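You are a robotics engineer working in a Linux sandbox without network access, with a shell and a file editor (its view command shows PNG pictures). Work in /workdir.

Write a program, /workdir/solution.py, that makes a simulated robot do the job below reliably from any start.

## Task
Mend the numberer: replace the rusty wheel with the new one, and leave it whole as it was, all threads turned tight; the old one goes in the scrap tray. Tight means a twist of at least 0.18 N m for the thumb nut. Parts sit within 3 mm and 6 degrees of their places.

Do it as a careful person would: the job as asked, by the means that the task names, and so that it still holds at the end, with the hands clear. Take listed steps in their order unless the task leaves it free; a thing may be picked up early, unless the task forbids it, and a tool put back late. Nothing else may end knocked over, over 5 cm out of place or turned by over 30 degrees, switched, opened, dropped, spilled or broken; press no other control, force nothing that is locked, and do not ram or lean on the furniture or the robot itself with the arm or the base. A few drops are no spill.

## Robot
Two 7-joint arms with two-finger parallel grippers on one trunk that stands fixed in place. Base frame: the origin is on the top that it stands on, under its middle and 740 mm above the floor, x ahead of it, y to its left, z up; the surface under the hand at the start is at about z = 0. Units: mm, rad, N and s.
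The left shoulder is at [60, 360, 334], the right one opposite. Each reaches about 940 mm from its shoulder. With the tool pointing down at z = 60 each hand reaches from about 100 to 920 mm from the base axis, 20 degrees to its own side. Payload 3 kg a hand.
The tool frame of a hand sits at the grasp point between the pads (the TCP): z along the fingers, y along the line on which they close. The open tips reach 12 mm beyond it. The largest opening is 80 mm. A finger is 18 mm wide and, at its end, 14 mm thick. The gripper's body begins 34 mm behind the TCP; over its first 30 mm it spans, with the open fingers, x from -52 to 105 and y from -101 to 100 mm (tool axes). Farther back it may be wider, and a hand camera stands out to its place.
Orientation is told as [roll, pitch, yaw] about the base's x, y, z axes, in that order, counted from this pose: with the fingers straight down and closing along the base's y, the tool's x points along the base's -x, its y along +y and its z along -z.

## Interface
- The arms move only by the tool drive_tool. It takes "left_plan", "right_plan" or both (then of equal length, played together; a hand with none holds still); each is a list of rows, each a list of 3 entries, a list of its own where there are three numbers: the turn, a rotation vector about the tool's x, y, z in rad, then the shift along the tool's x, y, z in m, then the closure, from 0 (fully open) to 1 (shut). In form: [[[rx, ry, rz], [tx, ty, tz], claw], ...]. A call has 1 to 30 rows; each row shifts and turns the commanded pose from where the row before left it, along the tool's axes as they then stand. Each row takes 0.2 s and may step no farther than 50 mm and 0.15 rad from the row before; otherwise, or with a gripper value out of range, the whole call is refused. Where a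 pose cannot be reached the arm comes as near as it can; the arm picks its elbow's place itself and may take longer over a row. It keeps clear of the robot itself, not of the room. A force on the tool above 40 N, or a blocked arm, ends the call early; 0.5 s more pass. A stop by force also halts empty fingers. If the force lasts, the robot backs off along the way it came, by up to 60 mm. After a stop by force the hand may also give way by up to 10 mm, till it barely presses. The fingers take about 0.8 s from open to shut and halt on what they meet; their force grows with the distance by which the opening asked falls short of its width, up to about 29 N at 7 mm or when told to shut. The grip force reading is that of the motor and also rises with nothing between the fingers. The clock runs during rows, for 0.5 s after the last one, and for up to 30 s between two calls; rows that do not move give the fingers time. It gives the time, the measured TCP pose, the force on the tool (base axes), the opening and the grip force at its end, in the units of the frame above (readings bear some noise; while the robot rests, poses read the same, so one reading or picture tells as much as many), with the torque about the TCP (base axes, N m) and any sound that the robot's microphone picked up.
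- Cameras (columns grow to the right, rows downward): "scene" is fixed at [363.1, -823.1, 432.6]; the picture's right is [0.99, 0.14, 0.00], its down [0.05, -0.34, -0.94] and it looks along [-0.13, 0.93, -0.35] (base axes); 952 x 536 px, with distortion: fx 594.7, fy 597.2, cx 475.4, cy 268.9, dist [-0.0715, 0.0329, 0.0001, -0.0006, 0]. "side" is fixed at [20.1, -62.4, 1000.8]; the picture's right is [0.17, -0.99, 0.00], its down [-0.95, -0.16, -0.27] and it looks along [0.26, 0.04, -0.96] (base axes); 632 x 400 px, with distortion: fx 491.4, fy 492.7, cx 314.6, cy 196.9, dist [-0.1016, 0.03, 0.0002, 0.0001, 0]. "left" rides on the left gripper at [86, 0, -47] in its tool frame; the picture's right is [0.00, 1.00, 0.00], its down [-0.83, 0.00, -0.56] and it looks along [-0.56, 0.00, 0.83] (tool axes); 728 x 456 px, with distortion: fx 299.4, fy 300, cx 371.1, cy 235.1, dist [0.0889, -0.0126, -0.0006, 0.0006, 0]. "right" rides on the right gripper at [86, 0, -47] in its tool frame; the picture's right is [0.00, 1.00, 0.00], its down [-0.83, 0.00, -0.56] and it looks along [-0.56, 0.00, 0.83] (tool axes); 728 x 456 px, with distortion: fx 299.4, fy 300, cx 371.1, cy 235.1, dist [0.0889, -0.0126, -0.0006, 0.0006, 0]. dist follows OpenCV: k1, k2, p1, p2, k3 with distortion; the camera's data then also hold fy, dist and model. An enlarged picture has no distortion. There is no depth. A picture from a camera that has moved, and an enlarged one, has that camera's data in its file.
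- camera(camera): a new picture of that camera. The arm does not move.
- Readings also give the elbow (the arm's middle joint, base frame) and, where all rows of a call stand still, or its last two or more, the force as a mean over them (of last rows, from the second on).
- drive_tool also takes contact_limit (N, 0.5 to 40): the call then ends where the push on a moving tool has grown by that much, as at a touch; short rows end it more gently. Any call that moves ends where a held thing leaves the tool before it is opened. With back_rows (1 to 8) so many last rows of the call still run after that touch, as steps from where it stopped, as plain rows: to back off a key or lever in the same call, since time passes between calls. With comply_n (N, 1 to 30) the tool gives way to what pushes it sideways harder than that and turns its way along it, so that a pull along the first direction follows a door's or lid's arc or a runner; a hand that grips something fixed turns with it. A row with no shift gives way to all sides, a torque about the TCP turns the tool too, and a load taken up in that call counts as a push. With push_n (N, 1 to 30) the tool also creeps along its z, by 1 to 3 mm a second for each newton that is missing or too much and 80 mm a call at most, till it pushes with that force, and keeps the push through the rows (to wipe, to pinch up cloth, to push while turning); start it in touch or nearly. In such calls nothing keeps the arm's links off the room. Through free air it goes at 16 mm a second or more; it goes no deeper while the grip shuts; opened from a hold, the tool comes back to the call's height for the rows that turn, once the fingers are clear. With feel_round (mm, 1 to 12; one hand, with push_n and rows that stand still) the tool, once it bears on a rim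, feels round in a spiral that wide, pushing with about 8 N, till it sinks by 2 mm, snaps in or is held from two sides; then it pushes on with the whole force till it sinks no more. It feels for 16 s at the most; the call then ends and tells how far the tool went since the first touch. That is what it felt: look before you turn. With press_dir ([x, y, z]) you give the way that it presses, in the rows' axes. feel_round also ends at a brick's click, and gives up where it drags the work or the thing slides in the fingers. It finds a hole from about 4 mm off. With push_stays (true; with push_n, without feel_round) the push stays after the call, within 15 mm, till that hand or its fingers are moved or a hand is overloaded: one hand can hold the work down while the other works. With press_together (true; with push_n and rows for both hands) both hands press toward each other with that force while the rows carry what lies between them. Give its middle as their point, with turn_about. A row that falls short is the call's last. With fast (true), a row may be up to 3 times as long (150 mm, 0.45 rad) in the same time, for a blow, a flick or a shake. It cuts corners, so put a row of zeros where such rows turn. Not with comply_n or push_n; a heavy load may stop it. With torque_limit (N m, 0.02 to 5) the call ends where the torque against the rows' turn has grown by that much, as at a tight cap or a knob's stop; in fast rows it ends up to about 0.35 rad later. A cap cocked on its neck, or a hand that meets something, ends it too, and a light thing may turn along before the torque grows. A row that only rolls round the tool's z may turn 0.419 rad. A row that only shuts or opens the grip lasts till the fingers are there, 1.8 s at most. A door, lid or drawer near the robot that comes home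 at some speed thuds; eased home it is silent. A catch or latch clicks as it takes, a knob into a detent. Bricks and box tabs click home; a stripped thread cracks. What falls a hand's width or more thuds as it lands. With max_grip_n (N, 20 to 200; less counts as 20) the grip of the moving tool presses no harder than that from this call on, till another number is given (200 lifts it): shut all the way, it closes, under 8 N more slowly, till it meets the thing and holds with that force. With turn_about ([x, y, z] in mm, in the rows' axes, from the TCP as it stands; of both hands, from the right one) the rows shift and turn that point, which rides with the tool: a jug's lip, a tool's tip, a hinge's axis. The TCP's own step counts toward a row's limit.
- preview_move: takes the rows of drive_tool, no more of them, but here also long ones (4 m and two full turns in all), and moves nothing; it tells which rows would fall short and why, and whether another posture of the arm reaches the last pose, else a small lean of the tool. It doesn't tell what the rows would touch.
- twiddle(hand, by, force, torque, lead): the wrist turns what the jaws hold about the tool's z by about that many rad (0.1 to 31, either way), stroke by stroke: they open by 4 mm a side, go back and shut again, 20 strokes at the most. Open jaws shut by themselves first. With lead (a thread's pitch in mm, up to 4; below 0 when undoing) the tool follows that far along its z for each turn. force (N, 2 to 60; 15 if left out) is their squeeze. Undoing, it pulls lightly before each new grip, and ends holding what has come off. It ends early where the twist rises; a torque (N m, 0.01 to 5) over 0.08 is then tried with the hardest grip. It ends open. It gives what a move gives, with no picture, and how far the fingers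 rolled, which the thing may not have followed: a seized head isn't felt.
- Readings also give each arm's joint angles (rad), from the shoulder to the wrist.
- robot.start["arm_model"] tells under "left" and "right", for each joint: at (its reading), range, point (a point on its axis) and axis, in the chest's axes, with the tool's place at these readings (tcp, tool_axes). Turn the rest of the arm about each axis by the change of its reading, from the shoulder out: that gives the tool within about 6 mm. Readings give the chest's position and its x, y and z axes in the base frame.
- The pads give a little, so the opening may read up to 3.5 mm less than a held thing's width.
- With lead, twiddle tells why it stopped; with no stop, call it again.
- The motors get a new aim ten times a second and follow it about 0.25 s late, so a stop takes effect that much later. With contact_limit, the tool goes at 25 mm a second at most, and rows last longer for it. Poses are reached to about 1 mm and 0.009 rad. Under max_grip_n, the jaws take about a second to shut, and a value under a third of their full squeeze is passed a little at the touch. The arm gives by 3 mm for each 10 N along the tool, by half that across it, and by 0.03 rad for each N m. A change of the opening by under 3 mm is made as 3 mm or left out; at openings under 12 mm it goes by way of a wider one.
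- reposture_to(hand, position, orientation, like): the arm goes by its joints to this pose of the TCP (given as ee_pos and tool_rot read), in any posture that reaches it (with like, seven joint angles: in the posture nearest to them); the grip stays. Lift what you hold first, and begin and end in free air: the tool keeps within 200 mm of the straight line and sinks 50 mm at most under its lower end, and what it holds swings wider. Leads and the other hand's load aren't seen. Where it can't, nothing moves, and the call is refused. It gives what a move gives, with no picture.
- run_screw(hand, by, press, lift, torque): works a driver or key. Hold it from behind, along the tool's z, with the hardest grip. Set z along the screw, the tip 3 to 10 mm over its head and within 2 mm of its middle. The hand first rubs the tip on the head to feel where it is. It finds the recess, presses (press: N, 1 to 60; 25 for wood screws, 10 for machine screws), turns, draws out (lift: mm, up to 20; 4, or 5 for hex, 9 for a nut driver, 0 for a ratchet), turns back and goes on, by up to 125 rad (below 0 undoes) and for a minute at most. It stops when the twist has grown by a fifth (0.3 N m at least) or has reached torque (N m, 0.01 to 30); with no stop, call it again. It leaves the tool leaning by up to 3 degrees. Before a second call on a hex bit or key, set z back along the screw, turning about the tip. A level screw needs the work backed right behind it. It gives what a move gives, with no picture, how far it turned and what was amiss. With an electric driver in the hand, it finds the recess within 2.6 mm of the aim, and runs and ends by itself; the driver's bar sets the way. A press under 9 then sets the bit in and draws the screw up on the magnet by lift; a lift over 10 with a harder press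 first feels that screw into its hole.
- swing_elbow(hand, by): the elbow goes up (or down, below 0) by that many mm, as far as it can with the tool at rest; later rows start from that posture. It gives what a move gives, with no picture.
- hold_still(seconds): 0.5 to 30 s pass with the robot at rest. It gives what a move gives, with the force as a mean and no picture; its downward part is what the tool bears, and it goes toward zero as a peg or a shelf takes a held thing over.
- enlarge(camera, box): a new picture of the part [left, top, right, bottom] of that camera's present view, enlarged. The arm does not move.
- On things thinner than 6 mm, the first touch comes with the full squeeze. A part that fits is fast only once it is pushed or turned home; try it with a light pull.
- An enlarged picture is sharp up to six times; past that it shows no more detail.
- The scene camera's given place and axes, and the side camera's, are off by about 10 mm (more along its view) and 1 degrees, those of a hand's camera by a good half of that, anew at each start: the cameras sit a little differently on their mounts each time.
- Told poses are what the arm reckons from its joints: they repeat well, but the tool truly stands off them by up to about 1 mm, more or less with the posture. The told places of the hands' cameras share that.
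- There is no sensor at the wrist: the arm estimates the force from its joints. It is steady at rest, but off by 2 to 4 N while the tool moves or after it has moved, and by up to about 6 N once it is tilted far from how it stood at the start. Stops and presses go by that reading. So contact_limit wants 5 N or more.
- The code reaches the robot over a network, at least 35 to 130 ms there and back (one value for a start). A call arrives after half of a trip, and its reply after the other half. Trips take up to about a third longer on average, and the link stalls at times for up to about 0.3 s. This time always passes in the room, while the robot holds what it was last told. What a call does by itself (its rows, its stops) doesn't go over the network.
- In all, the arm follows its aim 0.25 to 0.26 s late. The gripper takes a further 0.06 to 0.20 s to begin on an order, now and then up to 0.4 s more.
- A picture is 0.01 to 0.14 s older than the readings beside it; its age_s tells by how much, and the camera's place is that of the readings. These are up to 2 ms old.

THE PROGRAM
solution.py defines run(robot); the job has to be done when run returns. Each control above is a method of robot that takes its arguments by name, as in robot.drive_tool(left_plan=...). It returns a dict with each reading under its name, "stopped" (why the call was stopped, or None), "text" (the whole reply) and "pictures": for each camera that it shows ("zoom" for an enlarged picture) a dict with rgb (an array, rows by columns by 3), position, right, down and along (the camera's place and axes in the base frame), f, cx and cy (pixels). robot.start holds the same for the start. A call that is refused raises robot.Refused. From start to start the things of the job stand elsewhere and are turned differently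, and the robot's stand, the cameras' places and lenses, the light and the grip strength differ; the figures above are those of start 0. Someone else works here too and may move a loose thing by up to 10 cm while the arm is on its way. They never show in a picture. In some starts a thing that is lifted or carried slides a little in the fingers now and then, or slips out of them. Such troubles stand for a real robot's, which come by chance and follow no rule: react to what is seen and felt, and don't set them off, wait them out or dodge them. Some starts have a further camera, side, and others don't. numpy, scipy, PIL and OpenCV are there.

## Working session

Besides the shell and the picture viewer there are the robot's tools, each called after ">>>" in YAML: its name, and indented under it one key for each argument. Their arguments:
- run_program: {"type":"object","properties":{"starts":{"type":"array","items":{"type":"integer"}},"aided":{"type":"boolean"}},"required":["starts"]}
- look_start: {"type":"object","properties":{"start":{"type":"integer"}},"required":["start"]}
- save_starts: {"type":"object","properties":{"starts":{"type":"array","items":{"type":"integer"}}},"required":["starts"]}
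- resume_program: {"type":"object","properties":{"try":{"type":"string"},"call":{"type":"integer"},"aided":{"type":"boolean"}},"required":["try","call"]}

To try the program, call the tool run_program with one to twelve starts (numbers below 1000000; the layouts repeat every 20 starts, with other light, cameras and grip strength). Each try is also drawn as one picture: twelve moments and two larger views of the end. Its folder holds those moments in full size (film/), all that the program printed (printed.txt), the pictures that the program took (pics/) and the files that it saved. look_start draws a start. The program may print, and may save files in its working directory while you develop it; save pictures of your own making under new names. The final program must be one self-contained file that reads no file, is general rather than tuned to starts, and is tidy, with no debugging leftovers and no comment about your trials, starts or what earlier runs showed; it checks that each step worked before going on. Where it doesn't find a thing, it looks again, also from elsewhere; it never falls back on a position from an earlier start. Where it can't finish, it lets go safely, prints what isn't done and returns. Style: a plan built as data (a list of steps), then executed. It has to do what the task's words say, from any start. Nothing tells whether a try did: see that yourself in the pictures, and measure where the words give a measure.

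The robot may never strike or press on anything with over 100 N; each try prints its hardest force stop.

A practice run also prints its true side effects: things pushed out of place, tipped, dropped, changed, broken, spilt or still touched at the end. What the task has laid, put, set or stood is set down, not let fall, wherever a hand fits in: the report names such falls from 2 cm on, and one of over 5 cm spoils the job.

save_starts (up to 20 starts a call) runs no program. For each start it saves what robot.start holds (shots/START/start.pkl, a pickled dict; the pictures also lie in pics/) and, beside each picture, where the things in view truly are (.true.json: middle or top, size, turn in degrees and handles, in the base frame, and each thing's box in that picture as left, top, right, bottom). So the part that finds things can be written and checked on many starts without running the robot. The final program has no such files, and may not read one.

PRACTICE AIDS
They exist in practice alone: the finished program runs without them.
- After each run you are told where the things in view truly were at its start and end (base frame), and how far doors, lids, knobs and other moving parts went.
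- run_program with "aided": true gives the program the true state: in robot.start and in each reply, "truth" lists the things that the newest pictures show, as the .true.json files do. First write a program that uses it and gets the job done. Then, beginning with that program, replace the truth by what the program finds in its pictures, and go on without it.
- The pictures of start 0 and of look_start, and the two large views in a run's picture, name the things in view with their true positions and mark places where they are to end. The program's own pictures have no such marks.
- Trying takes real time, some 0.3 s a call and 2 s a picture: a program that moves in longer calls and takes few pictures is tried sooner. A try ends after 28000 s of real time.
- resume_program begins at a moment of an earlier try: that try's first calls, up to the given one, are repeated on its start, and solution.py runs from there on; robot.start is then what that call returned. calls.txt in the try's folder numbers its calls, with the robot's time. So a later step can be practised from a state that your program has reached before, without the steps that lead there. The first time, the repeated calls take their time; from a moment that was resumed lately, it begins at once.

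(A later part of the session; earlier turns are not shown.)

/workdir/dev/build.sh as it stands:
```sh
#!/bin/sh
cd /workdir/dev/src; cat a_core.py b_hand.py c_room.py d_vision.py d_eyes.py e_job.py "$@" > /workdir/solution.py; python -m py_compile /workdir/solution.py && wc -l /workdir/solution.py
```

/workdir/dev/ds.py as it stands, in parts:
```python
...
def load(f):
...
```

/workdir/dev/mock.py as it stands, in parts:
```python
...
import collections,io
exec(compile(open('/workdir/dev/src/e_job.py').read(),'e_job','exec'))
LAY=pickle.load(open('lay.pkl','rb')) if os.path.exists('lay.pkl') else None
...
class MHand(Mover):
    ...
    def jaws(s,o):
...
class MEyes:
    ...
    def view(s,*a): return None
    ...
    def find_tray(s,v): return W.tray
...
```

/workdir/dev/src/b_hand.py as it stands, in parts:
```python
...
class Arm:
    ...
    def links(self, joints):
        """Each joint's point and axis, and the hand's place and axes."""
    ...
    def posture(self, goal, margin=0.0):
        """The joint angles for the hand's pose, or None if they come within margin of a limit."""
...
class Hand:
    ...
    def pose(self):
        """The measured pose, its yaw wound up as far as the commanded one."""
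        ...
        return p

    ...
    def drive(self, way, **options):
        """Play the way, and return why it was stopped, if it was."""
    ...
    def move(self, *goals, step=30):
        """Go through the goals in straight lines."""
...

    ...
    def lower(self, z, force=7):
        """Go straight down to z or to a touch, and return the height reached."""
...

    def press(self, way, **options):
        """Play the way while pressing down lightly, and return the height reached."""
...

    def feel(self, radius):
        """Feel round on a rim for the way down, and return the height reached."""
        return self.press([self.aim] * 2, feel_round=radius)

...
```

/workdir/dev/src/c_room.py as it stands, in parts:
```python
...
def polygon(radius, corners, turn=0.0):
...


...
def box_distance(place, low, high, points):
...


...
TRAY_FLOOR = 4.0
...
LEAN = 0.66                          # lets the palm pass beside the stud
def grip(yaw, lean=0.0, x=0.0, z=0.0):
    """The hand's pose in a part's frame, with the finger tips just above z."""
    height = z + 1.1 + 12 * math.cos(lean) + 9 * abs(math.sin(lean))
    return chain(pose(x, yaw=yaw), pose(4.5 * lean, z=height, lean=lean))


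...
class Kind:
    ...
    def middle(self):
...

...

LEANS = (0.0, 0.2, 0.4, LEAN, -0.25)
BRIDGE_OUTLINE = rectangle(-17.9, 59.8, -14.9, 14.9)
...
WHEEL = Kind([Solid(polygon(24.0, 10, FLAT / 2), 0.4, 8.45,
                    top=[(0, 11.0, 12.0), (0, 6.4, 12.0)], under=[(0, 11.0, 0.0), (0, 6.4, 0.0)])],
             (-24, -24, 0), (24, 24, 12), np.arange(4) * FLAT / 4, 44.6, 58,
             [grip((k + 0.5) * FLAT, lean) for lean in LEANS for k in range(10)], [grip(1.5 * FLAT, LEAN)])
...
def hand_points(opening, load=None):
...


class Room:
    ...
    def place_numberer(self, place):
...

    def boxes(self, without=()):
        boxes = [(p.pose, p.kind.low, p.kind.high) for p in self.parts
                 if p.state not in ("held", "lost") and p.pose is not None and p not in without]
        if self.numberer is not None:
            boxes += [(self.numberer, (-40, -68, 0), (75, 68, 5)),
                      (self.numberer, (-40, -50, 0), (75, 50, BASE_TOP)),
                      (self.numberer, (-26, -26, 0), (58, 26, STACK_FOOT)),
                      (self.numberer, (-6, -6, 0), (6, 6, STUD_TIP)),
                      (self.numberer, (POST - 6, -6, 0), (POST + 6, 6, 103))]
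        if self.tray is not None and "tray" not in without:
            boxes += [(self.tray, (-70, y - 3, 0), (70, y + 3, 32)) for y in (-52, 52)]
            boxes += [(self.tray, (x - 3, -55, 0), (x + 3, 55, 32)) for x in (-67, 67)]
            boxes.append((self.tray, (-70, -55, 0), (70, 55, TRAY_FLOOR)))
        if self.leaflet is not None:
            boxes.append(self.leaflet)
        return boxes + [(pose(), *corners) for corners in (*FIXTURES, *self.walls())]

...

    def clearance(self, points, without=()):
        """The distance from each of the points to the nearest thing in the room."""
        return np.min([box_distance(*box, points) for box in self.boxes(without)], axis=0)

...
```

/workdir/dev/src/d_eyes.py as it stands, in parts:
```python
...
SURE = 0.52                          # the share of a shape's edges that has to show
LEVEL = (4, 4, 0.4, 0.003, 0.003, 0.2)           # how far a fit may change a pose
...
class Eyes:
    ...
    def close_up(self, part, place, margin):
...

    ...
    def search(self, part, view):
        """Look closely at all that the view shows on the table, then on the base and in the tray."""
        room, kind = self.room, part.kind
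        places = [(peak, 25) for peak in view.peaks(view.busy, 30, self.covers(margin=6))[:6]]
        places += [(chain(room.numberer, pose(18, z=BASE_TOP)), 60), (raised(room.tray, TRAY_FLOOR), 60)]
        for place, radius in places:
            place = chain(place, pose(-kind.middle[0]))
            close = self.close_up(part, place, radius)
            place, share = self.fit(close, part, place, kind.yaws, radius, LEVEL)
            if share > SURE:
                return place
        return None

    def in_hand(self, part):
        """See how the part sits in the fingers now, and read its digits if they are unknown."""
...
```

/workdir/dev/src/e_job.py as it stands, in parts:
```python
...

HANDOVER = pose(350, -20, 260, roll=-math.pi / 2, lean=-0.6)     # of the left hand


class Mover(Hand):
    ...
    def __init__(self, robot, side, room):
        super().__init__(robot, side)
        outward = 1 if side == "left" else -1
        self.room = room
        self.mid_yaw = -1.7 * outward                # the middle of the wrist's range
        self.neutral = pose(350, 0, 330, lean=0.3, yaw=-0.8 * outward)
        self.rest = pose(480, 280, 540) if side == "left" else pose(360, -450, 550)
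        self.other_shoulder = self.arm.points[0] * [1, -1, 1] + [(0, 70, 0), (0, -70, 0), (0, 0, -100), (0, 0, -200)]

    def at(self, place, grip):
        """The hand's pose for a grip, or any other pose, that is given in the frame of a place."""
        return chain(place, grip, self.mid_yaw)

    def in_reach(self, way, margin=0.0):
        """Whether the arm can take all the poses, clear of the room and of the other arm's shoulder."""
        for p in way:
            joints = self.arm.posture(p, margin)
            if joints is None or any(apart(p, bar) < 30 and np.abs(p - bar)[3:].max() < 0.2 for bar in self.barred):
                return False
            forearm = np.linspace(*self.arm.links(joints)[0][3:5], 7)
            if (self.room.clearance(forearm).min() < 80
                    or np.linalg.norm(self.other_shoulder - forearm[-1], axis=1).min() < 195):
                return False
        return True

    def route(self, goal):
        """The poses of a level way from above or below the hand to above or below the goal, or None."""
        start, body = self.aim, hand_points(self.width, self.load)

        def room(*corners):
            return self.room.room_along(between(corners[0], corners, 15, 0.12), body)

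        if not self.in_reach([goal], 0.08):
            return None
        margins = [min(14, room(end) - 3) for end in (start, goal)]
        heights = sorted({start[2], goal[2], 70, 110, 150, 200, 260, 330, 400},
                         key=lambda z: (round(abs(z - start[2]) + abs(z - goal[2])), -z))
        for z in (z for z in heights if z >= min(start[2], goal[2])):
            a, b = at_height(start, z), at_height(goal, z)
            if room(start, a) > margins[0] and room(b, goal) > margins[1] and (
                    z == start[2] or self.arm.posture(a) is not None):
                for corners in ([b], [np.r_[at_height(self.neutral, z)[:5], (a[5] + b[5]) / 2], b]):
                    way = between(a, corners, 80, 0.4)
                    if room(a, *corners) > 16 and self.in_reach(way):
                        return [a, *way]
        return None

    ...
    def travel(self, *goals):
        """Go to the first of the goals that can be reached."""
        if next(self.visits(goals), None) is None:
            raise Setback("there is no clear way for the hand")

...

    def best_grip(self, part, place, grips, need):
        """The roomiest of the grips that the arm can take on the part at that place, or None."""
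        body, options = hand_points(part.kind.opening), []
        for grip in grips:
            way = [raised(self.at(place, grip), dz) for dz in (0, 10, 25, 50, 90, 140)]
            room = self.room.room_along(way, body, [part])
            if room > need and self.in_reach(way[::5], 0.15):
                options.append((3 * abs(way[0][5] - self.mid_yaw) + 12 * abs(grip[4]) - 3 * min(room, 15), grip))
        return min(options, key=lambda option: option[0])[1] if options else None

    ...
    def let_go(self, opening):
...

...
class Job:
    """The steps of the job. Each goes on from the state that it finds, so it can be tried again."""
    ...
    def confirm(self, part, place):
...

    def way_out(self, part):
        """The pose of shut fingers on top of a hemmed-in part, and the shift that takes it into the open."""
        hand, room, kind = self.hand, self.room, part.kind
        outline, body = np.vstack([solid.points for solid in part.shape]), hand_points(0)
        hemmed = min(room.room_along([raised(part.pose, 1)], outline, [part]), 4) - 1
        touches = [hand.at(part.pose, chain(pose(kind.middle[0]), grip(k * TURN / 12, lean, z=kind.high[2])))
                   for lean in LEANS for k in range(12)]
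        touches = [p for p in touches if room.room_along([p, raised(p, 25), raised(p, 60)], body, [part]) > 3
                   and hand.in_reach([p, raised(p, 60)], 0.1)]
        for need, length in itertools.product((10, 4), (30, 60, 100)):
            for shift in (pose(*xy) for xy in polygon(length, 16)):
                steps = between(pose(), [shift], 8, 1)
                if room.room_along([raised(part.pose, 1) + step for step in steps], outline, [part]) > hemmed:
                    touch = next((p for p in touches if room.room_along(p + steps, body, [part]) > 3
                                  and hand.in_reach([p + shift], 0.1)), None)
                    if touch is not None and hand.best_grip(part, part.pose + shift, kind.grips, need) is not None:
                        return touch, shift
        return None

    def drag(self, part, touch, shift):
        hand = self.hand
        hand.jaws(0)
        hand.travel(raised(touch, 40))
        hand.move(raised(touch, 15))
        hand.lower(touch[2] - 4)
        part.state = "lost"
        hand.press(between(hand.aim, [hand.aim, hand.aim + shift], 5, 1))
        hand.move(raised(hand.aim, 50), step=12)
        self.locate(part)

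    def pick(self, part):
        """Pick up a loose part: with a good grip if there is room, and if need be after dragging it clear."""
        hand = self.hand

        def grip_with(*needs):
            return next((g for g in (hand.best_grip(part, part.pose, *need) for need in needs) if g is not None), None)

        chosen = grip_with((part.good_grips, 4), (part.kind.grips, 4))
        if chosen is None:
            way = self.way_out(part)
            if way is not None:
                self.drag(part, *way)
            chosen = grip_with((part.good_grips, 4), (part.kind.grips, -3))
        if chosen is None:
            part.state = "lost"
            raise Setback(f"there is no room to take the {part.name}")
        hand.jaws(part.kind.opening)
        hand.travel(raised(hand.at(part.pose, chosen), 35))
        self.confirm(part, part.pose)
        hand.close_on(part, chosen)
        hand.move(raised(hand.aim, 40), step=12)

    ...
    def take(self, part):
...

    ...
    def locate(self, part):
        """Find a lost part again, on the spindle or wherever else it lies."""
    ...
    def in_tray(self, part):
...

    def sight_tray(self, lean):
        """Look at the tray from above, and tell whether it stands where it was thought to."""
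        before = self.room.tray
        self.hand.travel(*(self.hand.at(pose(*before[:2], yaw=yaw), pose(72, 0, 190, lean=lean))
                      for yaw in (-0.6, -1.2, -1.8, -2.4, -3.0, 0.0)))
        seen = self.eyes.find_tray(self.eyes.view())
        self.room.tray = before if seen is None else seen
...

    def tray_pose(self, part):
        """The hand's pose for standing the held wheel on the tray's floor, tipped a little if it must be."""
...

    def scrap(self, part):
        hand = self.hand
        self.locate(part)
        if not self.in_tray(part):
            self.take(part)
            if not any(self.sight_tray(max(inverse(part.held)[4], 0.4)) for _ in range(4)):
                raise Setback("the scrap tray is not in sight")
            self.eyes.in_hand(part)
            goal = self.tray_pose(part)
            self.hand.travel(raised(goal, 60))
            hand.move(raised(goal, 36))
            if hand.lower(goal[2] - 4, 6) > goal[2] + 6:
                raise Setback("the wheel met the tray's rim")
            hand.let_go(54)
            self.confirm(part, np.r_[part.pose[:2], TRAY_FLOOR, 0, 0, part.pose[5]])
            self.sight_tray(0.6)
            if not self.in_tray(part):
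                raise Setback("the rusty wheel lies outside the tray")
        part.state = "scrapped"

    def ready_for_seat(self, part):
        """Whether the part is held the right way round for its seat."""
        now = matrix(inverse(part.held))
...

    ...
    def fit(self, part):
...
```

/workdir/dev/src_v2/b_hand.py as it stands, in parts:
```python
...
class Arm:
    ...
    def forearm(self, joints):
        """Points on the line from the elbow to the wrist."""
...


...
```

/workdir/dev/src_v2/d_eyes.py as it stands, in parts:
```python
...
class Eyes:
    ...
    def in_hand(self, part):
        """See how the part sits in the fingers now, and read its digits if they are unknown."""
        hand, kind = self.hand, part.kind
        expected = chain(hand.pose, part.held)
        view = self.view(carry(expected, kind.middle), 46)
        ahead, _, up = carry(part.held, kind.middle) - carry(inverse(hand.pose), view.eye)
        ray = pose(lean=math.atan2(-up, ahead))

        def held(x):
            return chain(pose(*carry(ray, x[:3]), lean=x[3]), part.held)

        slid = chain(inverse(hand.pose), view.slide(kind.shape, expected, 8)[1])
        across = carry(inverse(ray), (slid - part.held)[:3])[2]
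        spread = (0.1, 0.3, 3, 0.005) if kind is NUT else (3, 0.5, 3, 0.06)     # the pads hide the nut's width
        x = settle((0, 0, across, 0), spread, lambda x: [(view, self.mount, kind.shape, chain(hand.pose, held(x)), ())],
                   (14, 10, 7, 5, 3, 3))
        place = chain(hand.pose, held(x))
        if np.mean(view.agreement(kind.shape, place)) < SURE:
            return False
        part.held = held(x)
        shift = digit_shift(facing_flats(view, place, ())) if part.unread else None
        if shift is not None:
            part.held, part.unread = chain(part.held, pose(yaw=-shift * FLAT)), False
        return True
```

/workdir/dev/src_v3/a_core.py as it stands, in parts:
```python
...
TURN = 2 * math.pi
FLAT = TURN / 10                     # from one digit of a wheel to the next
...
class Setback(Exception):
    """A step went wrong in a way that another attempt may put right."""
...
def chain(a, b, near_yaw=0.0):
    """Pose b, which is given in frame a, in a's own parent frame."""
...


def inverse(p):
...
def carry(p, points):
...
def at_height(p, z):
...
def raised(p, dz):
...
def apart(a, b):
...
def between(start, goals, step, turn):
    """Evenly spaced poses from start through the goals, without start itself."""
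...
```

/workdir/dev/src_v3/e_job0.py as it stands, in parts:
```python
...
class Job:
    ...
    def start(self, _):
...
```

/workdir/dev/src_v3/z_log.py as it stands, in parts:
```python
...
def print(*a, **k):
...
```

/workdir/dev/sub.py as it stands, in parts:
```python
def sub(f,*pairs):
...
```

```bash
cd /workdir/dev; cp -r src src_v4; python - <<'E'
from sub import sub
sub('b_hand.py',
('''    def feel(self, radius):''','''    def sweep(self, shift):
        """Shift what lies under the finger tips, and lift them off it."""
        self.press(between(self.aim, [self.aim, self.aim + shift], 5, 1))
        self.drive([raised(self.aim, 12)])
        self.aim = self.pose

    def feel(self, radius):'''))
sub('c_room.py',
("height = z + 1.1 + 12 * math.cos(lean) + 9 * abs(math.sin(lean))","height = z + 1.8 + 12 * math.cos(lean) + 7.9 * abs(math.sin(lean))"),
("    def boxes(self, without=()):\n","    def boxes(self, without=(), floor=0.0):\n        \"\"\"What stands higher than the floor, each as (place, low corner, high corner).\"\"\"\n"),
("        if self.leaflet is not None:\n            boxes.append(self.leaflet)","        boxes = [(place, low, high) for place, low, high in boxes if place[2] + high[2] > floor + 1]\n        if self.leaflet is not None:\n            boxes.append(self.leaflet)"),
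(("    def clearance(self",None),'''    def clearance(self, points, without=(), floor=0.0):
        """The distance from each of the points to the nearest thing in the room."""
        return np.min([box_distance(*box, points) for box in self.boxes(without, floor)], axis=0)

    def room_along(self, way, body, without=(), floor=0.0):
        return float(self.clearance(np.vstack([carry(p, body) for p in way]), without, floor).min())


'''))
sub('d_eyes.py',
('''        for place, radius in places:
            place = chain(place, pose(-kind.middle[0]))
            close = self.close_up(part, place, radius)
            place, share = self.fit(close, part, place, kind.yaws, radius, LEVEL)
            if share > SURE:
                return place
''','''        for middle, radius in places:
            guess = chain(middle, pose(-kind.middle[0]))
            place, share = self.fit(self.close_up(part, guess, radius), part, guess, kind.yaws, radius, LEVEL)
            if share > SURE:
                return at_height(place, guess[2])
'''))
sub('e_job.py',
("HANDOVER = pose(350, -20, 260, roll=-math.pi / 2, lean=-0.6)     # of the left hand\n",
 "HANDOVER = pose(350, -20, 260, roll=-math.pi / 2, lean=-0.6)     # of the left hand\nRESTS = {\"left\": pose(480, 280, 540), \"right\": pose(360, -450, 550)}\n"),
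('''        self.rest = pose(480, 280, 540) if side == "left" else pose(360, -450, 550)
        self.other_shoulder = self.arm.points[0] * [1, -1, 1] + [(0, 70, 0), (0, -70, 0), (0, 0, -100), (0, 0, -200)]
''','''        self.rest, other_rest = RESTS[side], RESTS["right" if side == "left" else "left"]
        self.other_arm = np.vstack([                 # its shoulder, and its hand at rest
            self.arm.points[0] * [1, -1, 1] + [(0, 70, 0), (0, -70, 0), (0, 0, -100), (0, 0, -200)],
            carry(other_rest, [(0, 0, 60), (0, 0, 160), (0, 0, 260)])])
'''),
("clear of the room and of the other arm's shoulder","clear of the room and of the other arm"),
("any(apart(p, bar) < 30 and np.abs(p - bar)[3:].max() < 0.2 for bar in self.barred)","any((np.abs(p - bar) < [35, 35, 35, 0.3, 0.3, 0.3]).all() for bar in self.barred)"),
("self.other_shoulder - forearm","self.other_arm - forearm"),
("z == start[2] or self.arm.posture(a) is not None","z == start[2] or self.in_reach([a])"),
('''            raise Setback("there is no clear way for the hand")''','''            self.barred.clear()
            raise Setback("there is no clear way for the hand")'''),
("room = self.room.room_along(way, body, [part])","room = self.room.room_along(way, body, [part], place[2])"),
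(("        hand, room, kind = self.hand, self.room, part.kind\n        outline","    def drag("),'''        hand, kind = self.hand, part.kind
        outline, body = np.vstack([solid.points for solid in part.shape]), hand_points(0)

        def room(way, points):
            return self.room.room_along(way, points, [part], part.pose[2])

        hemmed = min(room([part.pose], outline), 4) - 1
        touches = [hand.at(part.pose, chain(pose(kind.middle[0]), grip(k * TURN / 12, lean, z=kind.high[2] - 1)))
                   for lean in LEANS for k in range(12)]
        touches = [p for p in touches
                   if room([p, raised(p, 25), raised(p, 60)], body) > 3 and hand.in_reach([p, raised(p, 60)], 0.1)]
        for need, length in itertools.product((10, 4), (30, 45, 60, 100)):
            for shift in (pose(*xy) for xy in polygon(length, 16)):
                steps = between(pose(), [shift], 8, 1)
                if room(part.pose + steps, outline) > hemmed:
                    touch = next((p for p in touches
                                  if room(p + steps, body) > 3 and hand.in_reach([p + shift], 0.1)), None)
                    if touch is not None and hand.best_grip(part, part.pose + shift, kind.grips, need) is not None:
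                        return touch, shift
        return None

'''),
('''        hand.press(between(hand.aim, [hand.aim, hand.aim + shift], 5, 1))
        hand.move(raised(hand.aim, 50), step=12)
''','''        hand.sweep(shift)
        hand.move(raised(hand.aim, 40))
'''),
(("    def scrap(self, part):","    def ready_for_seat"),'''    def scrap(self, part):
        """Set the wheel down in the tray; if it has fallen in, take it up and set it down after all."""
        hand = self.hand
        self.locate(part)
        self.take(part)
        if not any(self.sight_tray(max(inverse(part.held)[4], 0.4)) for _ in range(4)):
            raise Setback("the scrap tray is not in sight")
        self.eyes.in_hand(part)
        goal = self.tray_pose(part)
        hand.travel(raised(goal, 60))
        hand.move(raised(goal, 36))
        if hand.lower(goal[2] - 4, 6) > goal[2] + 6:
            raise Setback("the wheel met the tray's rim")
        hand.let_go(54)
        self.confirm(part, np.r_[part.pose[:2], TRAY_FLOOR, 0, 0, part.pose[5]])
        self.sight_tray(0.6)
        if not self.in_tray(part):
            raise Setback("the rusty wheel lies outside the tray")
        part.state = "scrapped"

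'''))
E
./build.sh z_log.py; cat > t40.py <<'E'
exec(open('mock.py').read().split("if __name__")[0])
job=Job(Robot); h=job.hand
for p in [pose(332,-273,400,lean=.22,yaw=-.92),pose(334.7,-248.8,400,lean=.33,yaw=-.61),pose(326.7,-322,330,yaw=-1.52),pose(331,-257,330,lean=.06,yaw=-1.38),pose(375,-290,400,yaw=.12),pose(375,-290,330,yaw=.12),pose(330,-380,150,yaw=-1.5),pose(330,-330,150,lean=.66,yaw=-2.2)]:
    j=h.arm.posture(p); w=h.arm.links(j)[0][4]; print(p,w.round(),np.linalg.norm(h.other_arm-w,axis=1).round(),h.in_reach([p]))
# re-pick from the tray: share of places that can be handled
import collections
for k in range(20):
    job=Job(Robot); L=LAY[k]; r=job.room; r.leaflet,r.tray=L['leaflet'],L['tray']; r.place_numberer(L['N']); part=job.wheels[2]; part.rusty=True; job.spare.state='lost'
    rng=np.random.default_rng(k); C=collections.Counter(); t=time.time()
    for x,y in [(41,26),(-41,26),(41,-26),(-41,-26),(0,26),(0,-26),(41,0),(-41,0),(15,10),(0,0)]:
        part.state='loose'; part.pose=chain(r.tray,pose(x,y,4,yaw=rng.uniform(0,6))); h=job.hand
        C['grip' if h.best_grip(part,part.pose,WHEEL.grips,4) is not None else 'drag' if job.way_out(part) else 'NONE%d,%d'%(x,y)]+=1
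    print(k,dict(C),round(time.time()-t),flush=True)
E
OMP_NUM_THREADS=1 timeout 560 python t40.py
```

```text
1613 /workdir/solution.py
[ 332.   -273.    400.      0.      0.22   -0.92] [ 325. -230.  620.] [395. 439. 486. 569. 224. 241. 293.] True
[ 334.7  -248.8   400.      0.      0.33   -0.61] [ 355. -210.  621.] [419. 466. 509. 588. 240. 256. 306.] True
[ 326.7  -322.    330.      0.      0.     -1.52] [ 294. -239.  537.] [314. 364. 402. 482. 233. 281. 351.] True
[ 331.   -257.    330.      0.      0.06   -1.38] [ 299. -188.  542.] [332. 398. 426. 503. 277. 317. 380.] True
[ 375.   -290.    400.      0.      0.      0.12] [ 337. -211.  607.] [397. 446. 488. 568. 240. 262. 315.] True
[ 375.   -290.    330.      0.      0.      0.12] [ 336. -210.  537.] [352. 407. 437. 511. 252. 297. 364.] True
[ 330.  -380.   150.     0.     0.    -1.5] [ 300. -297.  357.] [241. 275. 277. 334. 302. 389. 482.] TrueTraceback (most recent call last):
  File "/workdir/dev/t40.py", line 4, in <module>
    j=h.arm.posture(p); w=h.arm.links(j)[0][4]; print(p,w.round(),np.linalg.norm(h.other_arm-w,axis=1).round(),h.in_reach([p]))
                          ~~~~~~~~~~~^^^
  File "b_hand", line 19, in links
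    else: q=pose(*c[:2],yaw=yaw)
    
TypeError: unsupported operand type(s) for -: 'NoneType' and 'float'
```

```bash
cd /workdir/dev; python - <<'E'
from sub import sub
sub('e_job.py',
(('''        self.rest, other_rest''','''    def at(self, place, grip)'''),'''        self.rest = RESTS[side]
        self.other_hand = carry(RESTS["right" if side == "left" else "left"], [(0, 0, 60), (0, 0, 160), (0, 0, 260)])
        self.other_shoulder = self.arm.points[0] * [1, -1, 1] + [(0, 70, 0), (0, -70, 0), (0, 0, -100), (0, 0, -200)]

'''),
('''                    or np.linalg.norm(self.other_arm - forearm[-1], axis=1).min() < 195):''',
'''                    or np.linalg.norm(self.other_shoulder - forearm[-1], axis=1).min() < 195
                    or np.linalg.norm(self.other_hand - carry(p, (0, 0, 240)), axis=1).min() < 185):'''))
s=open('t40.py').read()
s=s.replace("j=h.arm.posture(p); w=h.arm.links(j)[0][4]; print(p,w.round(),np.linalg.norm(h.other_arm-w,axis=1).round(),h.in_reach([p]))","print(p,h.in_reach([p]))")
open('t40.py','w').write(s)
E
./build.sh z_log.py; (OMP_NUM_THREADS=1 timeout 570 python mock.py 0 0 1 > /tmp/mock0.txt 2>&1 &) ; OMP_NUM_THREADS=1 timeout 560 python t40.py; cat /tmp/mock0.txt
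```

```text
1613 /workdir/solution.py
[ 332.   -273.    400.      0.      0.22   -0.92] False
[ 334.7  -248.8   400.      0.      0.33   -0.61] False
[ 326.7  -322.    330.      0.      0.     -1.52] False
[ 331.   -257.    330.      0.      0.06   -1.38] True
[ 375.   -290.    400.      0.      0.      0.12] False
[ 375.   -290.    330.      0.      0.      0.12] False
[ 330.  -380.   150.     0.     0.    -1.5] True
[ 330.   -330.    150.      0.      0.66   -2.2 ] False
0 {'drag': 7, 'grip': 3} 27
1 {'drag': 7, 'grip': 3} 25
2 {'NONE41,26': 1, 'drag': 2, 'NONE41,-26': 1, 'NONE-41,-26': 1, 'NONE0,26': 1, 'NONE0,-26': 1, 'NONE-41,0': 1, 'NONE15,10': 1, 'NONE0,0': 1} 41
3 {'drag': 7, 'grip': 3} 29
4 {'drag': 3, 'NONE41,-26': 1, 'NONE-41,-26': 1, 'NONE0,26': 1, 'NONE0,-26': 1, 'NONE-41,0': 1, 'NONE15,10': 1, 'NONE0,0': 1} 35
5 {'drag': 9, 'grip': 1} 35
6 {'drag': 8, 'grip': 2} 31
7 {'NONE41,26': 1, 'NONE-41,26': 1, 'NONE41,-26': 1, 'NONE-41,-26': 1, 'NONE0,26': 1, 'NONE0,-26': 1, 'NONE41,0': 1, 'NONE-41,0': 1, 'NONE15,10': 1, 'NONE0,0': 1} 28
8 {'NONE41,26': 1, 'NONE-41,26': 1, 'NONE41,-26': 1, 'NONE-41,-26': 1, 'NONE0,26': 1, 'NONE0,-26': 1, 'NONE41,0': 1, 'NONE-41,0': 1, 'NONE15,10': 1, 'NONE0,0': 1} 25
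9 {'drag': 8, 'grip': 2} 32
10 {'drag': 7, 'grip': 3} 27
11 {'drag': 8, 'grip': 2} 34
12 {'drag': 8, 'grip': 2} 32
13 {'drag': 7, 'grip': 2, 'NONE15,10': 1} 35
14 {'drag': 7, 'grip': 3} 27
15 {'drag': 9, 'grip': 1} 35
16 {'drag': 7, 'grip': 3} 26
17 {'drag': 8, 'grip': 2} 30
mean [  1.   237.7    3.75] max [  1.   269.     7.96]
```

```bash
cd /workdir/dev; cat > t41.py <<'E'
exec(open('mock.py').read().split("if __name__")[0])
for k in (2,4,7,8,13,18,19):
    job=Job(Robot); L=LAY[k]; r=job.room; r.leaflet,r.tray=L['leaflet'],L['tray']; r.place_numberer(L['N']); part=job.wheels[2]; part.rusty=True; job.spare.state='lost'; h=job.hand
    print(k,r.tray[[0,1,5]],L['N'][:2])
    body=hand_points(58); part.state='loose'; part.pose=chain(r.tray,pose(0,0,4,yaw=.1))
    for lean in LEANS:
        o=[]
        for j in range(10):
            g=grip((j+.5)*FLAT,lean); way=[raised(h.at(part.pose,g),dz) for dz in (0,10,25,50,90,140)]
            o.append('%5.0f%s%s'%(r.room_along(way,body,[part],4),'+' if h.in_reach(way[:1],.15) else '-','+' if h.in_reach(way[-1:],.15) else '-'))
        print('  ',lean,*o)
E
OMP_NUM_THREADS=1 python t41.py
```

```text
2 [234.   200.    -2.06] [335. -75.]
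   0.0    -3--    11--     8--     4--    -2--    -3--    11--     8--     4--    -2--
   0.2    -2--     9--     8--     2--    -3--    -2--     9--     8--     2--    -3--
   0.4    -1+-    -1++     4++    -1+-    -3+-    -1--    -4--     1--    -1+-    -3+-
   0.66    -3++    -2++    -2++    -3++    -3+-    -3--   -36--   -22--    -3+-    -3+-
   -0.25    -2--     8--     8--     2--    -3--    -2--     8--     8--     2--    -3--
4 [253.   229.    -2.06] [335. -75.]
   0.0    -3--    11--     8--     4--    -2--    -3--    11--     8--     4--    -2--
   0.2    -2--     9--     8--     2--    -3--    -2--     9--     8--     2--    -3--
   0.4    -1+-    -1++     4++    -1+-    -3+-    -1--    -1--     4--    -1+-    -3+-
   0.66    -3++    -2++    -2++    -3++    -3+-    -3--   -20--   -48--    -3+-    -3+-
   -0.25    -2--     8--     6--     2--    -3--    -2--     8--     8--     2--    -3--
7 [217.   212.    -1.52] [335. -75.]
   0.0    -3--    -0--     8--     4--    -2--    -3--    11--     8--     4--    -2--
   0.2    -2--     9--     8--     2--    -3--    -2--     9--     8--     2--    -3--
   0.4    -1+-    -1+-     4+-    -1+-    -4+-   -11--   -19--     4+-    -1+-    -3+-
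   0.66    -3++    -2++    -2++    -3+-    -4--   -33--   -45--   -16--    -3+-    -3++
   -0.25    -2--    -9--     8--     2--    -3--    -2--     8--     8--     2+-    -3--
8 [247.   258.    -1.62] [285. -75.]
   0.0    -3--    11--     8--     4--    -2--    -3--    11--     8--     4--    -2--
   0.2    -2--     9--     8--     2--    -3--    -2--     9--     8--     2--    -3--
   0.4    -1+-    -1+-     4+-    -1+-    -3+-    -2--    -5--    -5+-    -1+-    -3+-
   0.66    -3++    -2++    -2++    -3+-    -3+-   -10--   -41--   -32--    -7+-    -3+-
   -0.25    -2--    -2--     8--     2--    -3--    -2--     8--     8--     2--    -3+-
13 [369.  265.   -1.2] [385. -75.]
   0.0    -3-+    11-+     8-+     4-+    -2--    -3--    11-+     8-+     4-+    -2-+
   0.2    -2++     9++     8++     2-+    -3--    -2--     9--     8--     2-+    -3-+
   0.4    -1++    -1++     4++    -1++    -3--    -1--    -1--     4+-    -1++    -3++
   0.66    -3++    -2++    -2++    -3++    -3--    -3--    -2--    -2+-    -3++    -3++
   -0.25    -2--     8--     8--     2-+    -3+-    -2++     8++     8++     2++    -3-+
18 [281.   212.    -1.12] [385. -75.]
   0.0    -3--    11--     8--     4--    -2--    -3--    11--     8--     4--    -2--
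   0.2    -2-+     9--     8--     2--    -3--    -2--     9--     8--     2--    -3--
   0.4    -1++    -1++     4++    -1+-    -3--    -1--    -1+-     4+-    -1+-    -3++
   0.66    -3++    -2++    -2++    -3+-    -3--   -15--    -3+-    -2+-    -3++    -3++
   -0.25    -2--     8--     8--     2--    -3+-    -2++     8++     8+-     2--    -3--
19 [295.   358.    -0.98] [235.  25.]
   0.0    -3--    11--     8--     4--    -2--    -3--    11--     8--     4--    -2--
   0.2    -2--     9--     8--     2--    -3--    -2--     9--     8--     2--    -3--
   0.4    -1++    -1++     4++    -1+-    -3--    -1--    -1--     4+-    -1+-    -3+-
   0.66    -3++    -2++    -2++    -3++    -3--    -7--   -39--    -2--    -3+-    -3++
   -0.25    -2--     8--     8--     2--    -3--    -2--     8--     8--     2--    -3--
```

```bash
cd /workdir/dev; python - <<'E'
from sub import sub
sub('c_room.py',("LEANS = (0.0, 0.2, 0.4, LEAN, -0.25)","LEANS = (0.0, 0.2, 0.35, 0.5, LEAN, -0.25)"))
sub('e_job.py',
('''                         key=lambda z: (round(abs(z - start[2]) + abs(z - goal[2])), -z))''',
 '''                         key=lambda z: (round(abs(z - start[2]) + abs(z - goal[2])), z if self.load else -z))'''),
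('''    def best_grip(self, part, place, grips, need):
        """The roomiest of the grips that the arm can take on the part at that place, or None."""''',
'''    def best_grip(self, part, place, grips, need, lift=140):
        """The roomiest of the grips in which the arm can lift the part from that place, or None."""'''),
("if room > need and self.in_reach(way[::5], 0.15):","if room > need and self.in_reach([way[0], raised(way[0], lift)], 0.15):"),
("if touch is not None and hand.best_grip(part, part.pose + shift, kind.grips, need) is not None:","if touch is not None and hand.best_grip(part, part.pose + shift, kind.grips, need, 50) is not None:"),
("for need, length in itertools.product((10, 4), (30, 45, 60, 100)):","for need, length in itertools.product((8, 3), (15, 30, 45, 60, 100)):"),
(('''    def pick(self, part):''','''        hand.jaws(part.kind.opening)
        hand.travel(raised(hand.at(part.pose, chosen), 35))'''),'''    def choose_grip(self, part, need):
        """A grip on a loose part with that much room round it, a good one if possible; or None."""
        choices = (self.hand.best_grip(part, part.pose, grips, need, lift)
                   for grips, lift in ((part.good_grips, 140), (part.kind.grips, 140), (part.kind.grips, 50)))
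        return next((choice for choice in choices if choice is not None), None)

    def pick(self, part):
        """Pick up a loose part, if need be after dragging it clear."""
        hand = self.hand
        way = self.way_out(part) if self.choose_grip(part, 3) is None else None
        if way is not None:
            self.drag(part, *way)
        chosen = self.choose_grip(part, 3)
        chosen = self.choose_grip(part, -3) if chosen is None else chosen
        if chosen is None:
            part.state = "lost"
            raise Setback(f"there is no room to take the {part.name}")
'''),
(('''    def sight_tray(self, lean):''','''        seen = self.eyes.find_tray(self.eyes.view())'''),'''    def sight_tray(self):
        """Look down at the tray from beside it, and tell whether it stands where it was thought to."""
        hand, before = self.hand, self.room.tray
        lean = inverse(hand.load.held)[4] if hand.load else 0
        hand.travel(*(hand.at(pose(*before[:2], yaw=yaw), pose(130, 0, 170, lean=max(lean, 0.55)))
                      for yaw in (-1.5, -1.1, -1.9, -0.6, -2.4, -3.0, 0.0)))
'''),
(('''    def scrap(self, part):''','''        self.eyes.in_hand(part)
        goal = self.tray_pose(part)'''),'''    def scrap(self, part):
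        """Set the wheel down in the tray; one that has fallen in is taken up again if the hand fits."""
        self.locate(part)
        if not self.in_tray(part) or self.choose_grip(part, -3) is not None or self.way_out(part):
            self.take(part)
            self.lay_in_tray(part)
        part.state = "scrapped"

    def lay_in_tray(self, part):
        hand = self.hand
        if not any(self.sight_tray() for _ in range(4)):
            raise Setback("the scrap tray is not in sight")
'''),
("        hand.travel(raised(goal, 60))\n","        hand.travel(raised(goal, 46))\n"),
("        self.sight_tray(0.6)\n","        self.sight_tray()\n"),
('''            raise Setback("the rusty wheel lies outside the tray")
        part.state = "scrapped"
''','''            raise Setback("the rusty wheel lies outside the tray")
'''))
s=open('t40.py').read()
s=s.replace("h.best_grip(part,part.pose,WHEEL.grips,4) is not None else 'drag' if job.way_out(part) else 'NONE%d,%d'%(x,y)","job.choose_grip(part,3) is not None else 'drag' if job.way_out(part) else 'tight' if job.choose_grip(part,-3) is not None else 'NONE%d,%d'%(x,y)").replace("for k in range(20):","for k in (2,4,7,8,13,18,19,0):")
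open('t40.py','w').write(s)
E
./build.sh z_log.py; (OMP_NUM_THREADS=1 timeout 570 python mock.py 0 0 1 > /tmp/mock0.txt 2>&1 &) ; OMP_NUM_THREADS=1 timeout 560 python t40.py | tail -8; cat /tmp/mock0.txt
```

```text
1619 /workdir/solution.py
2 {'drag': 7, 'tight': 1, 'grip': 2} 58
4 {'drag': 6, 'tight': 3, 'grip': 1} 70
7 {'drag': 4, 'tight': 6} 82
8 {'drag': 4, 'tight': 6} 68
13 {'drag': 7, 'grip': 3} 48
18 {'drag': 8, 'grip': 2} 55
19 {'drag': 6, 'tight': 2, 'grip': 2} 55
0 {'drag': 7, 'grip': 3} 53
mean [  1.   246.45   4.59] max [  1.   277.     9.83]
```

>>> run_program:
  starts: [42,43,49,50,51,52,53,54]
  aided: true

```text
start 42: the program ran to its end; ended at 751 s after 330 calls; force stops 0; side effects: none; picture: runs/033_start42/film.png
truly, at the start (base frame, mm): wheel middle [335.0, -75.0, 36.0], turned -90.0 degrees; wheel middle [335.0, -75.0, 48.0], turned -90.0 degrees; wheel middle [289.0, -205.0, 6.0], turned -162.0 degrees; wheel middle [335.0, -75.0, 72.0], turned -90.0 degrees; wheel middle [335.0, -75.0, 84.0], turned -90.0 degrees; brass bridge middle [356.0, -75.0, 96.0], turned -90.0 degrees; thumb nut middle [335.0, -75.0, 108.0], turned -90.0 degrees; rusty wheel middle [335.0, -75.0, 60.0], turned -90.0 degrees; scrap tray top [234.0, 200.0, 4.0], turned -118.0 degrees; numberer leaflet middle [577.0, 29.0, 133.0], turned -80.0 degrees
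truly, at the end (base frame, mm): wheel middle [335.0, -75.0, 36.0], turned -90.0 degrees; wheel middle [335.0, -75.0, 48.0], turned -90.0 degrees; wheel middle [335.0, -75.0, 60.0], turned -91.0 degrees; wheel middle [335.0, -75.0, 72.0], turned -90.0 degrees; wheel middle [335.0, -76.0, 84.0], turned -91.0 degrees; brass bridge middle [356.0, -75.0, 96.0], turned -90.0 degrees; thumb nut middle [335.0, -75.0, 108.0], turned -130.0 degrees; rusty wheel middle [243.0, 197.0, 10.0], turned -7.0 degrees; scrap tray top [234.0, 200.0, 4.0], turned -118.0 degrees; numberer leaflet middle [577.0, 29.0, 133.0], turned -80.0 degrees; scrap tray middle [234.0, 200.0, 16.0], turned -118.0 degrees
Done: the numberer is mended and the rusty wheel lies in the scrap tray.

start 43: the program ran to its end; ended at 808 s after 369 calls; force stops 0; side effects: none; picture: runs/033_start43/film.png
truly, at the start (base frame, mm): wheel middle [385.0, -75.0, 36.0], turned -90.0 degrees; wheel middle [385.0, -75.0, 48.0], turned -90.0 degrees; wheel middle [500.0, -72.0, 6.0], turned 62.0 degrees; wheel middle [385.0, -75.0, 72.0], turned -90.0 degrees; wheel middle [385.0, -75.0, 84.0], turned -90.0 degrees; brass bridge middle [406.0, -75.0, 96.0], turned -90.0 degrees; thumb nut middle [385.0, -75.0, 108.0], turned -90.0 degrees; rusty wheel middle [385.0, -75.0, 60.0], turned -90.0 degrees; scrap tray top [469.0, 200.0, 4.0], turned -92.0 degrees; numberer leaflet middle [659.0, -55.0, 133.0], turned -94.0 degrees; scrap tray middle [469.0, 200.0, 16.0], turned -92.0 degrees
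truly, at the end (base frame, mm): wheel middle [385.0, -75.0, 36.0], turned -90.0 degrees; wheel middle [385.0, -75.0, 48.0], turned -90.0 degrees; wheel middle [385.0, -75.0, 60.0], turned -90.0 degrees; wheel middle [385.0, -75.0, 72.0], turned -90.0 degrees; wheel middle [385.0, -75.0, 84.0], turned -90.0 degrees; brass bridge middle [406.0, -75.0, 96.0], turned 90.0 degrees; thumb nut middle [385.0, -75.0, 108.0], turned -93.0 degrees; rusty wheel middle [466.0, 201.0, 10.0], turned 7.0 degrees; scrap tray top [469.0, 200.0, 4.0], turned -92.0 degrees; numberer leaflet middle [659.0, -55.0, 133.0], turned -94.0 degrees; scrap tray middle [469.0, 200.0, 16.0], turned -92.0 degrees
Again, as the bridge has left the fingers.
Again, as the new wheel is not where it was.
Again, as the bridge has left the fingers.
Done: the numberer is mended and the rusty wheel lies in the scrap tray.

start 49: the program ran to its end; ended at 753 s after 340 calls; force stops 0; side effects: none; picture: runs/033_start49/film.png
truly, at the start (base frame, mm): wheel middle [385.0, -75.0, 36.0], turned -90.0 degrees; wheel middle [385.0, -75.0, 48.0], turned -90.0 degrees; wheel middle [420.0, -253.0, 6.0], turned 101.0 degrees; wheel middle [385.0, -75.0, 72.0], turned -90.0 degrees; wheel middle [385.0, -75.0, 84.0], turned -90.0 degrees; brass bridge middle [406.0, -75.0, 96.0], turned -90.0 degrees; thumb nut middle [385.0, -75.0, 108.0], turned -90.0 degrees; rusty wheel middle [385.0, -75.0, 60.0], turned -90.0 degrees; scrap tray top [307.0, 196.0, 4.0], turned -72.0 degrees; numberer leaflet middle [635.0, -61.0, 133.0], turned -83.0 degrees
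truly, at the end (base frame, mm): wheel middle [385.0, -75.0, 36.0], turned -90.0 degrees; wheel middle [385.0, -75.0, 48.0], turned -90.0 degrees; wheel middle [385.0, -75.0, 60.0], turned -90.0 degrees; wheel middle [385.0, -75.0, 72.0], turned -89.0 degrees; wheel middle [385.0, -75.0, 84.0], turned -90.0 degrees; brass bridge middle [405.0, -75.0, 96.0], turned -90.0 degrees; thumb nut middle [385.0, -75.0, 108.0], turned -85.0 degrees; rusty wheel middle [310.0, 200.0, 10.0], turned -93.0 degrees; scrap tray top [307.0, 196.0, 4.0], turned -72.0 degrees; numberer leaflet middle [635.0, -61.0, 133.0], turned -83.0 degrees; scrap tray middle [307.0, 196.0, 16.0], turned -72.0 degrees
Done: the numberer is mended and the rusty wheel lies in the scrap tray.

start 50: the program ran to its end; ended at 1024 s after 534 calls; force stops 0; side effects: none; picture: runs/033_start50/film.png
truly, at the start (base frame, mm): wheel middle [335.0, -75.0, 36.0], turned -90.0 degrees; wheel middle [335.0, -75.0, 48.0], turned -90.0 degrees; wheel middle [199.0, -150.0, 6.0], turned 82.0 degrees; wheel middle [335.0, -75.0, 72.0], turned -90.0 degrees; wheel middle [335.0, -75.0, 84.0], turned -90.0 degrees; brass bridge middle [356.0, -75.0, 96.0], turned -90.0 degrees; thumb nut middle [335.0, -75.0, 108.0], turned -90.0 degrees; rusty wheel middle [335.0, -75.0, 60.0], turned -90.0 degrees; scrap tray top [336.0, 218.0, 4.0], turned -122.0 degrees; numberer leaflet middle [589.0, -114.0, 133.0], turned -101.0 degrees
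truly, at the end (base frame, mm): wheel middle [335.0, -75.0, 36.0], turned -90.0 degrees; wheel middle [335.0, -75.0, 48.0], turned -90.0 degrees; wheel middle [335.0, -76.0, 60.0], turned -90.0 degrees; wheel middle [335.0, -75.0, 72.0], turned -90.0 degrees; wheel middle [335.0, -75.0, 84.0], turned -90.0 degrees; brass bridge middle [356.0, -75.0, 96.0], turned -90.0 degrees; thumb nut middle [335.0, -75.0, 108.0], turned -32.0 degrees; rusty wheel middle [333.0, 218.0, 10.0], turned -21.0 degrees; scrap tray top [336.0, 218.0, 4.0], turned -122.0 degrees; numberer leaflet middle [589.0, -114.0, 133.0], turned -101.0 degrees; scrap tray middle [336.0, 218.0, 16.0], turned -122.0 degrees
Again, as the bridge has left the fingers.
Again, as the new wheel has left the fingers.
Again, as the new wheel has left the fingers.
Again, as the new wheel has left the fingers.
Again, as the wheel 4 has left the fingers.
Done: the numberer is mended and the rusty wheel lies in the scrap tray.

start 51: the program ran to its end; ended at 742 s after 331 calls; force stops 0; side effects: none; picture: runs/033_start51/film.png
truly, at the start (base frame, mm): wheel middle [385.0, -25.0, 36.0], turned -90.0 degrees; wheel middle [385.0, -25.0, 48.0], turned -90.0 degrees; wheel middle [274.0, -277.0, 6.0], turned 91.0 degrees; wheel middle [385.0, -25.0, 72.0], turned -90.0 degrees; wheel middle [385.0, -25.0, 84.0], turned -90.0 degrees; brass bridge middle [406.0, -25.0, 96.0], turned -90.0 degrees; thumb nut middle [385.0, -25.0, 108.0], turned -90.0 degrees; rusty wheel middle [385.0, -25.0, 60.0], turned -90.0 degrees; scrap tray top [351.0, 306.0, 4.0], turned -90.0 degrees; numberer leaflet middle [582.0, 97.0, 133.0], turned -93.0 degrees; scrap tray middle [351.0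, 306.0, 16.0], turned -90.0 degrees
truly, at the end (base frame, mm): wheel middle [385.0, -25.0, 36.0], turned -90.0 degrees; wheel middle [385.0, -25.0, 48.0], turned -90.0 degrees; wheel middle [385.0, -25.0, 60.0], turned -90.0 degrees; wheel middle [385.0, -25.0, 72.0], turned -90.0 degrees; wheel middle [385.0, -25.0, 84.0], turned -90.0 degrees; brass bridge middle [406.0, -25.0, 96.0], turned -90.0 degrees; thumb nut middle [385.0, -25.0, 108.0], turned -118.0 degrees; rusty wheel middle [348.0, 309.0, 10.0], turned 8.0 degrees; scrap tray top [351.0, 306.0, 4.0], turned -90.0 degrees; numberer leaflet middle [582.0, 97.0, 133.0], turned -93.0 degrees; scrap tray middle [351.0, 306.0, 16.0], turned -90.0 degrees
Done: the numberer is mended and the rusty wheel lies in the scrap tray.

start 52: the program ran to its end; ended at 978 s after 518 calls; force stops 3, the hardest at 40 N; side effects: none; picture: runs/033_start52/film.png
truly, at the start (base frame, mm): wheel middle [285.0, -25.0, 36.0], turned -90.0 degrees; wheel middle [285.0, -25.0, 48.0], turned -90.0 degrees; wheel middle [150.0, -210.0, 6.0], turned 15.0 degrees; wheel middle [285.0, -25.0, 72.0], turned -90.0 degrees; wheel middle [285.0, -25.0, 84.0], turned -90.0 degrees; brass bridge middle [306.0, -25.0, 96.0], turned -90.0 degrees; thumb nut middle [285.0, -25.0, 108.0], turned -90.0 degrees; rusty wheel middle [285.0, -25.0, 60.0], turned -90.0 degrees; scrap tray top [413.0, 299.0, 4.0], turned -102.0 degrees; numberer leaflet middle [511.0, -110.0, 133.0], turned -77.0 degrees; scrap tray middle [413.0, 299.0, 16.0], turned -102.0 degrees
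truly, at the end (base frame, mm): wheel middle [285.0, -25.0, 36.0], turned -90.0 degrees; wheel middle [285.0, -25.0, 48.0], turned -90.0 degrees; wheel middle [285.0, -25.0, 60.0], turned -90.0 degrees; wheel middle [285.0, -25.0, 72.0], turned -90.0 degrees; wheel middle [285.0, -25.0, 84.0], turned -90.0 degrees; brass bridge middle [306.0, -25.0, 96.0], turned -90.0 degrees; thumb nut middle [285.0, -25.0, 108.0], turned 171.0 degrees; rusty wheel middle [409.0, 303.0, 10.0], turned -7.0 degrees; scrap tray top [413.0, 299.0, 4.0], turned -102.0 degrees; numberer leaflet middle [522.0, -117.0, 133.0], turned -79.0 degrees; scrap tray middle [413.0, 299.0, 16.0], turned -102.0 degrees
Again, as the wheel 4 has left the fingers.
Again, as a move was stopped (stopped in row 6 (left hand): the force on the tool passed its limit at 40 N (the readings are from after the stop); the commanded pose is now the measured one).
Again, as a move was stopped (stopped in row 3 (left hand): the force on the tool passed its limit at 40 N (the readings are from after the stop); the commanded pose is now the measured one).
Again, as a move was stopped (stopped in row 6 (left hand): the force on the tool passed its limit at 40 N (the readings are from after the stop); the commanded pose is now the measured one).
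Again, as a move fell short.
Again, as the thumb nut has left the fingers.
Done: the numberer is mended and the rusty wheel lies in the scrap tray.

start 53: the program ran to its end; ended at 734 s after 326 calls; force stops 0; side effects: none; picture: runs/033_start53/film.png
truly, at the start (base frame, mm): wheel middle [385.0, -75.0, 36.0], turned -90.0 degrees; wheel middle [385.0, -75.0, 48.0], turned -90.0 degrees; wheel middle [438.0, -213.0, 6.0], turned -62.0 degrees; wheel middle [385.0, -75.0, 72.0], turned -90.0 degrees; wheel middle [385.0, -75.0, 84.0], turned -90.0 degrees; brass bridge middle [406.0, -75.0, 96.0], turned -90.0 degrees; thumb nut middle [385.0, -75.0, 108.0], turned -90.0 degrees; rusty wheel middle [385.0, -75.0, 60.0], turned -90.0 degrees; scrap tray top [369.0, 265.0, 4.0], turned -69.0 degrees; numberer leaflet middle [608.0, -125.0, 133.0], turned -88.0 degrees; scrap tray middle [369.0, 265.0, 16.0], turned -69.0 degrees
truly, at the end (base frame, mm): wheel middle [385.0, -75.0, 36.0], turned -90.0 degrees; wheel middle [385.0, -75.0, 48.0], turned -90.0 degrees; wheel middle [385.0, -76.0, 60.0], turned -90.0 degrees; wheel middle [385.0, -75.0, 72.0], turned -90.0 degrees; wheel middle [385.0, -75.0, 84.0], turned -90.0 degrees; brass bridge middle [406.0, -75.0, 96.0], turned -90.0 degrees; thumb nut middle [385.0, -75.0, 108.0], turned -87.0 degrees; rusty wheel middle [371.0, 269.0, 10.0], turned -93.0 degrees; scrap tray top [369.0, 265.0, 4.0], turned -69.0 degrees; numberer leaflet middle [608.0, -125.0, 133.0], turned -88.0 degrees; scrap tray middle [369.0, 265.0, 16.0], turned -69.0 degrees
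Done: the numberer is mended and the rusty wheel lies in the scrap tray.

start 54: the program ran to its end; ended at 726 s after 325 calls; force stops 0; side effects: none; picture: runs/033_start54/film.png
truly, at the start (base frame, mm): wheel middle [385.0, -25.0, 36.0], turned -90.0 degrees; wheel middle [385.0, -25.0, 48.0], turned -90.0 degrees; wheel middle [271.0, -181.0, 6.0], turned 59.0 degrees; wheel middle [385.0, -25.0, 72.0], turned -90.0 degrees; wheel middle [385.0, -25.0, 84.0], turned -90.0 degrees; brass bridge middle [406.0, -25.0, 96.0], turned -90.0 degrees; thumb nut middle [385.0, -25.0, 108.0], turned -90.0 degrees; rusty wheel middle [385.0, -25.0, 60.0], turned -90.0 degrees; scrap tray top [330.0, 210.0, 4.0], turned -85.0 degrees; scrap tray middle [330.0, 210.0, 16.0], turned -85.0 degrees; numberer leaflet middle [638.0, -17.0, 133.0], turned -100.0 degrees
truly, at the end (base frame, mm): wheel middle [385.0, -25.0, 36.0], turned -90.0 degrees; wheel middle [385.0, -25.0, 48.0], turned -90.0 degrees; wheel middle [385.0, -25.0, 60.0], turned -90.0 degrees; wheel middle [385.0, -25.0, 72.0], turned -90.0 degrees; wheel middle [385.0, -25.0, 84.0], turned -90.0 degrees; brass bridge middle [406.0, -25.0, 96.0], turned -90.0 degrees; thumb nut middle [385.0, -25.0, 108.0], turned -119.0 degrees; rusty wheel middle [327.0, 212.0, 10.0], turned 8.0 degrees; scrap tray top [330.0, 210.0, 4.0], turned -85.0 degrees; numberer leaflet middle [638.0, -17.0, 133.0], turned -100.0 degrees; scrap tray middle [330.0, 210.0, 16.0], turned -85.0 degrees
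Done: the numberer is mended and the rusty wheel lies in the scrap tray.
```

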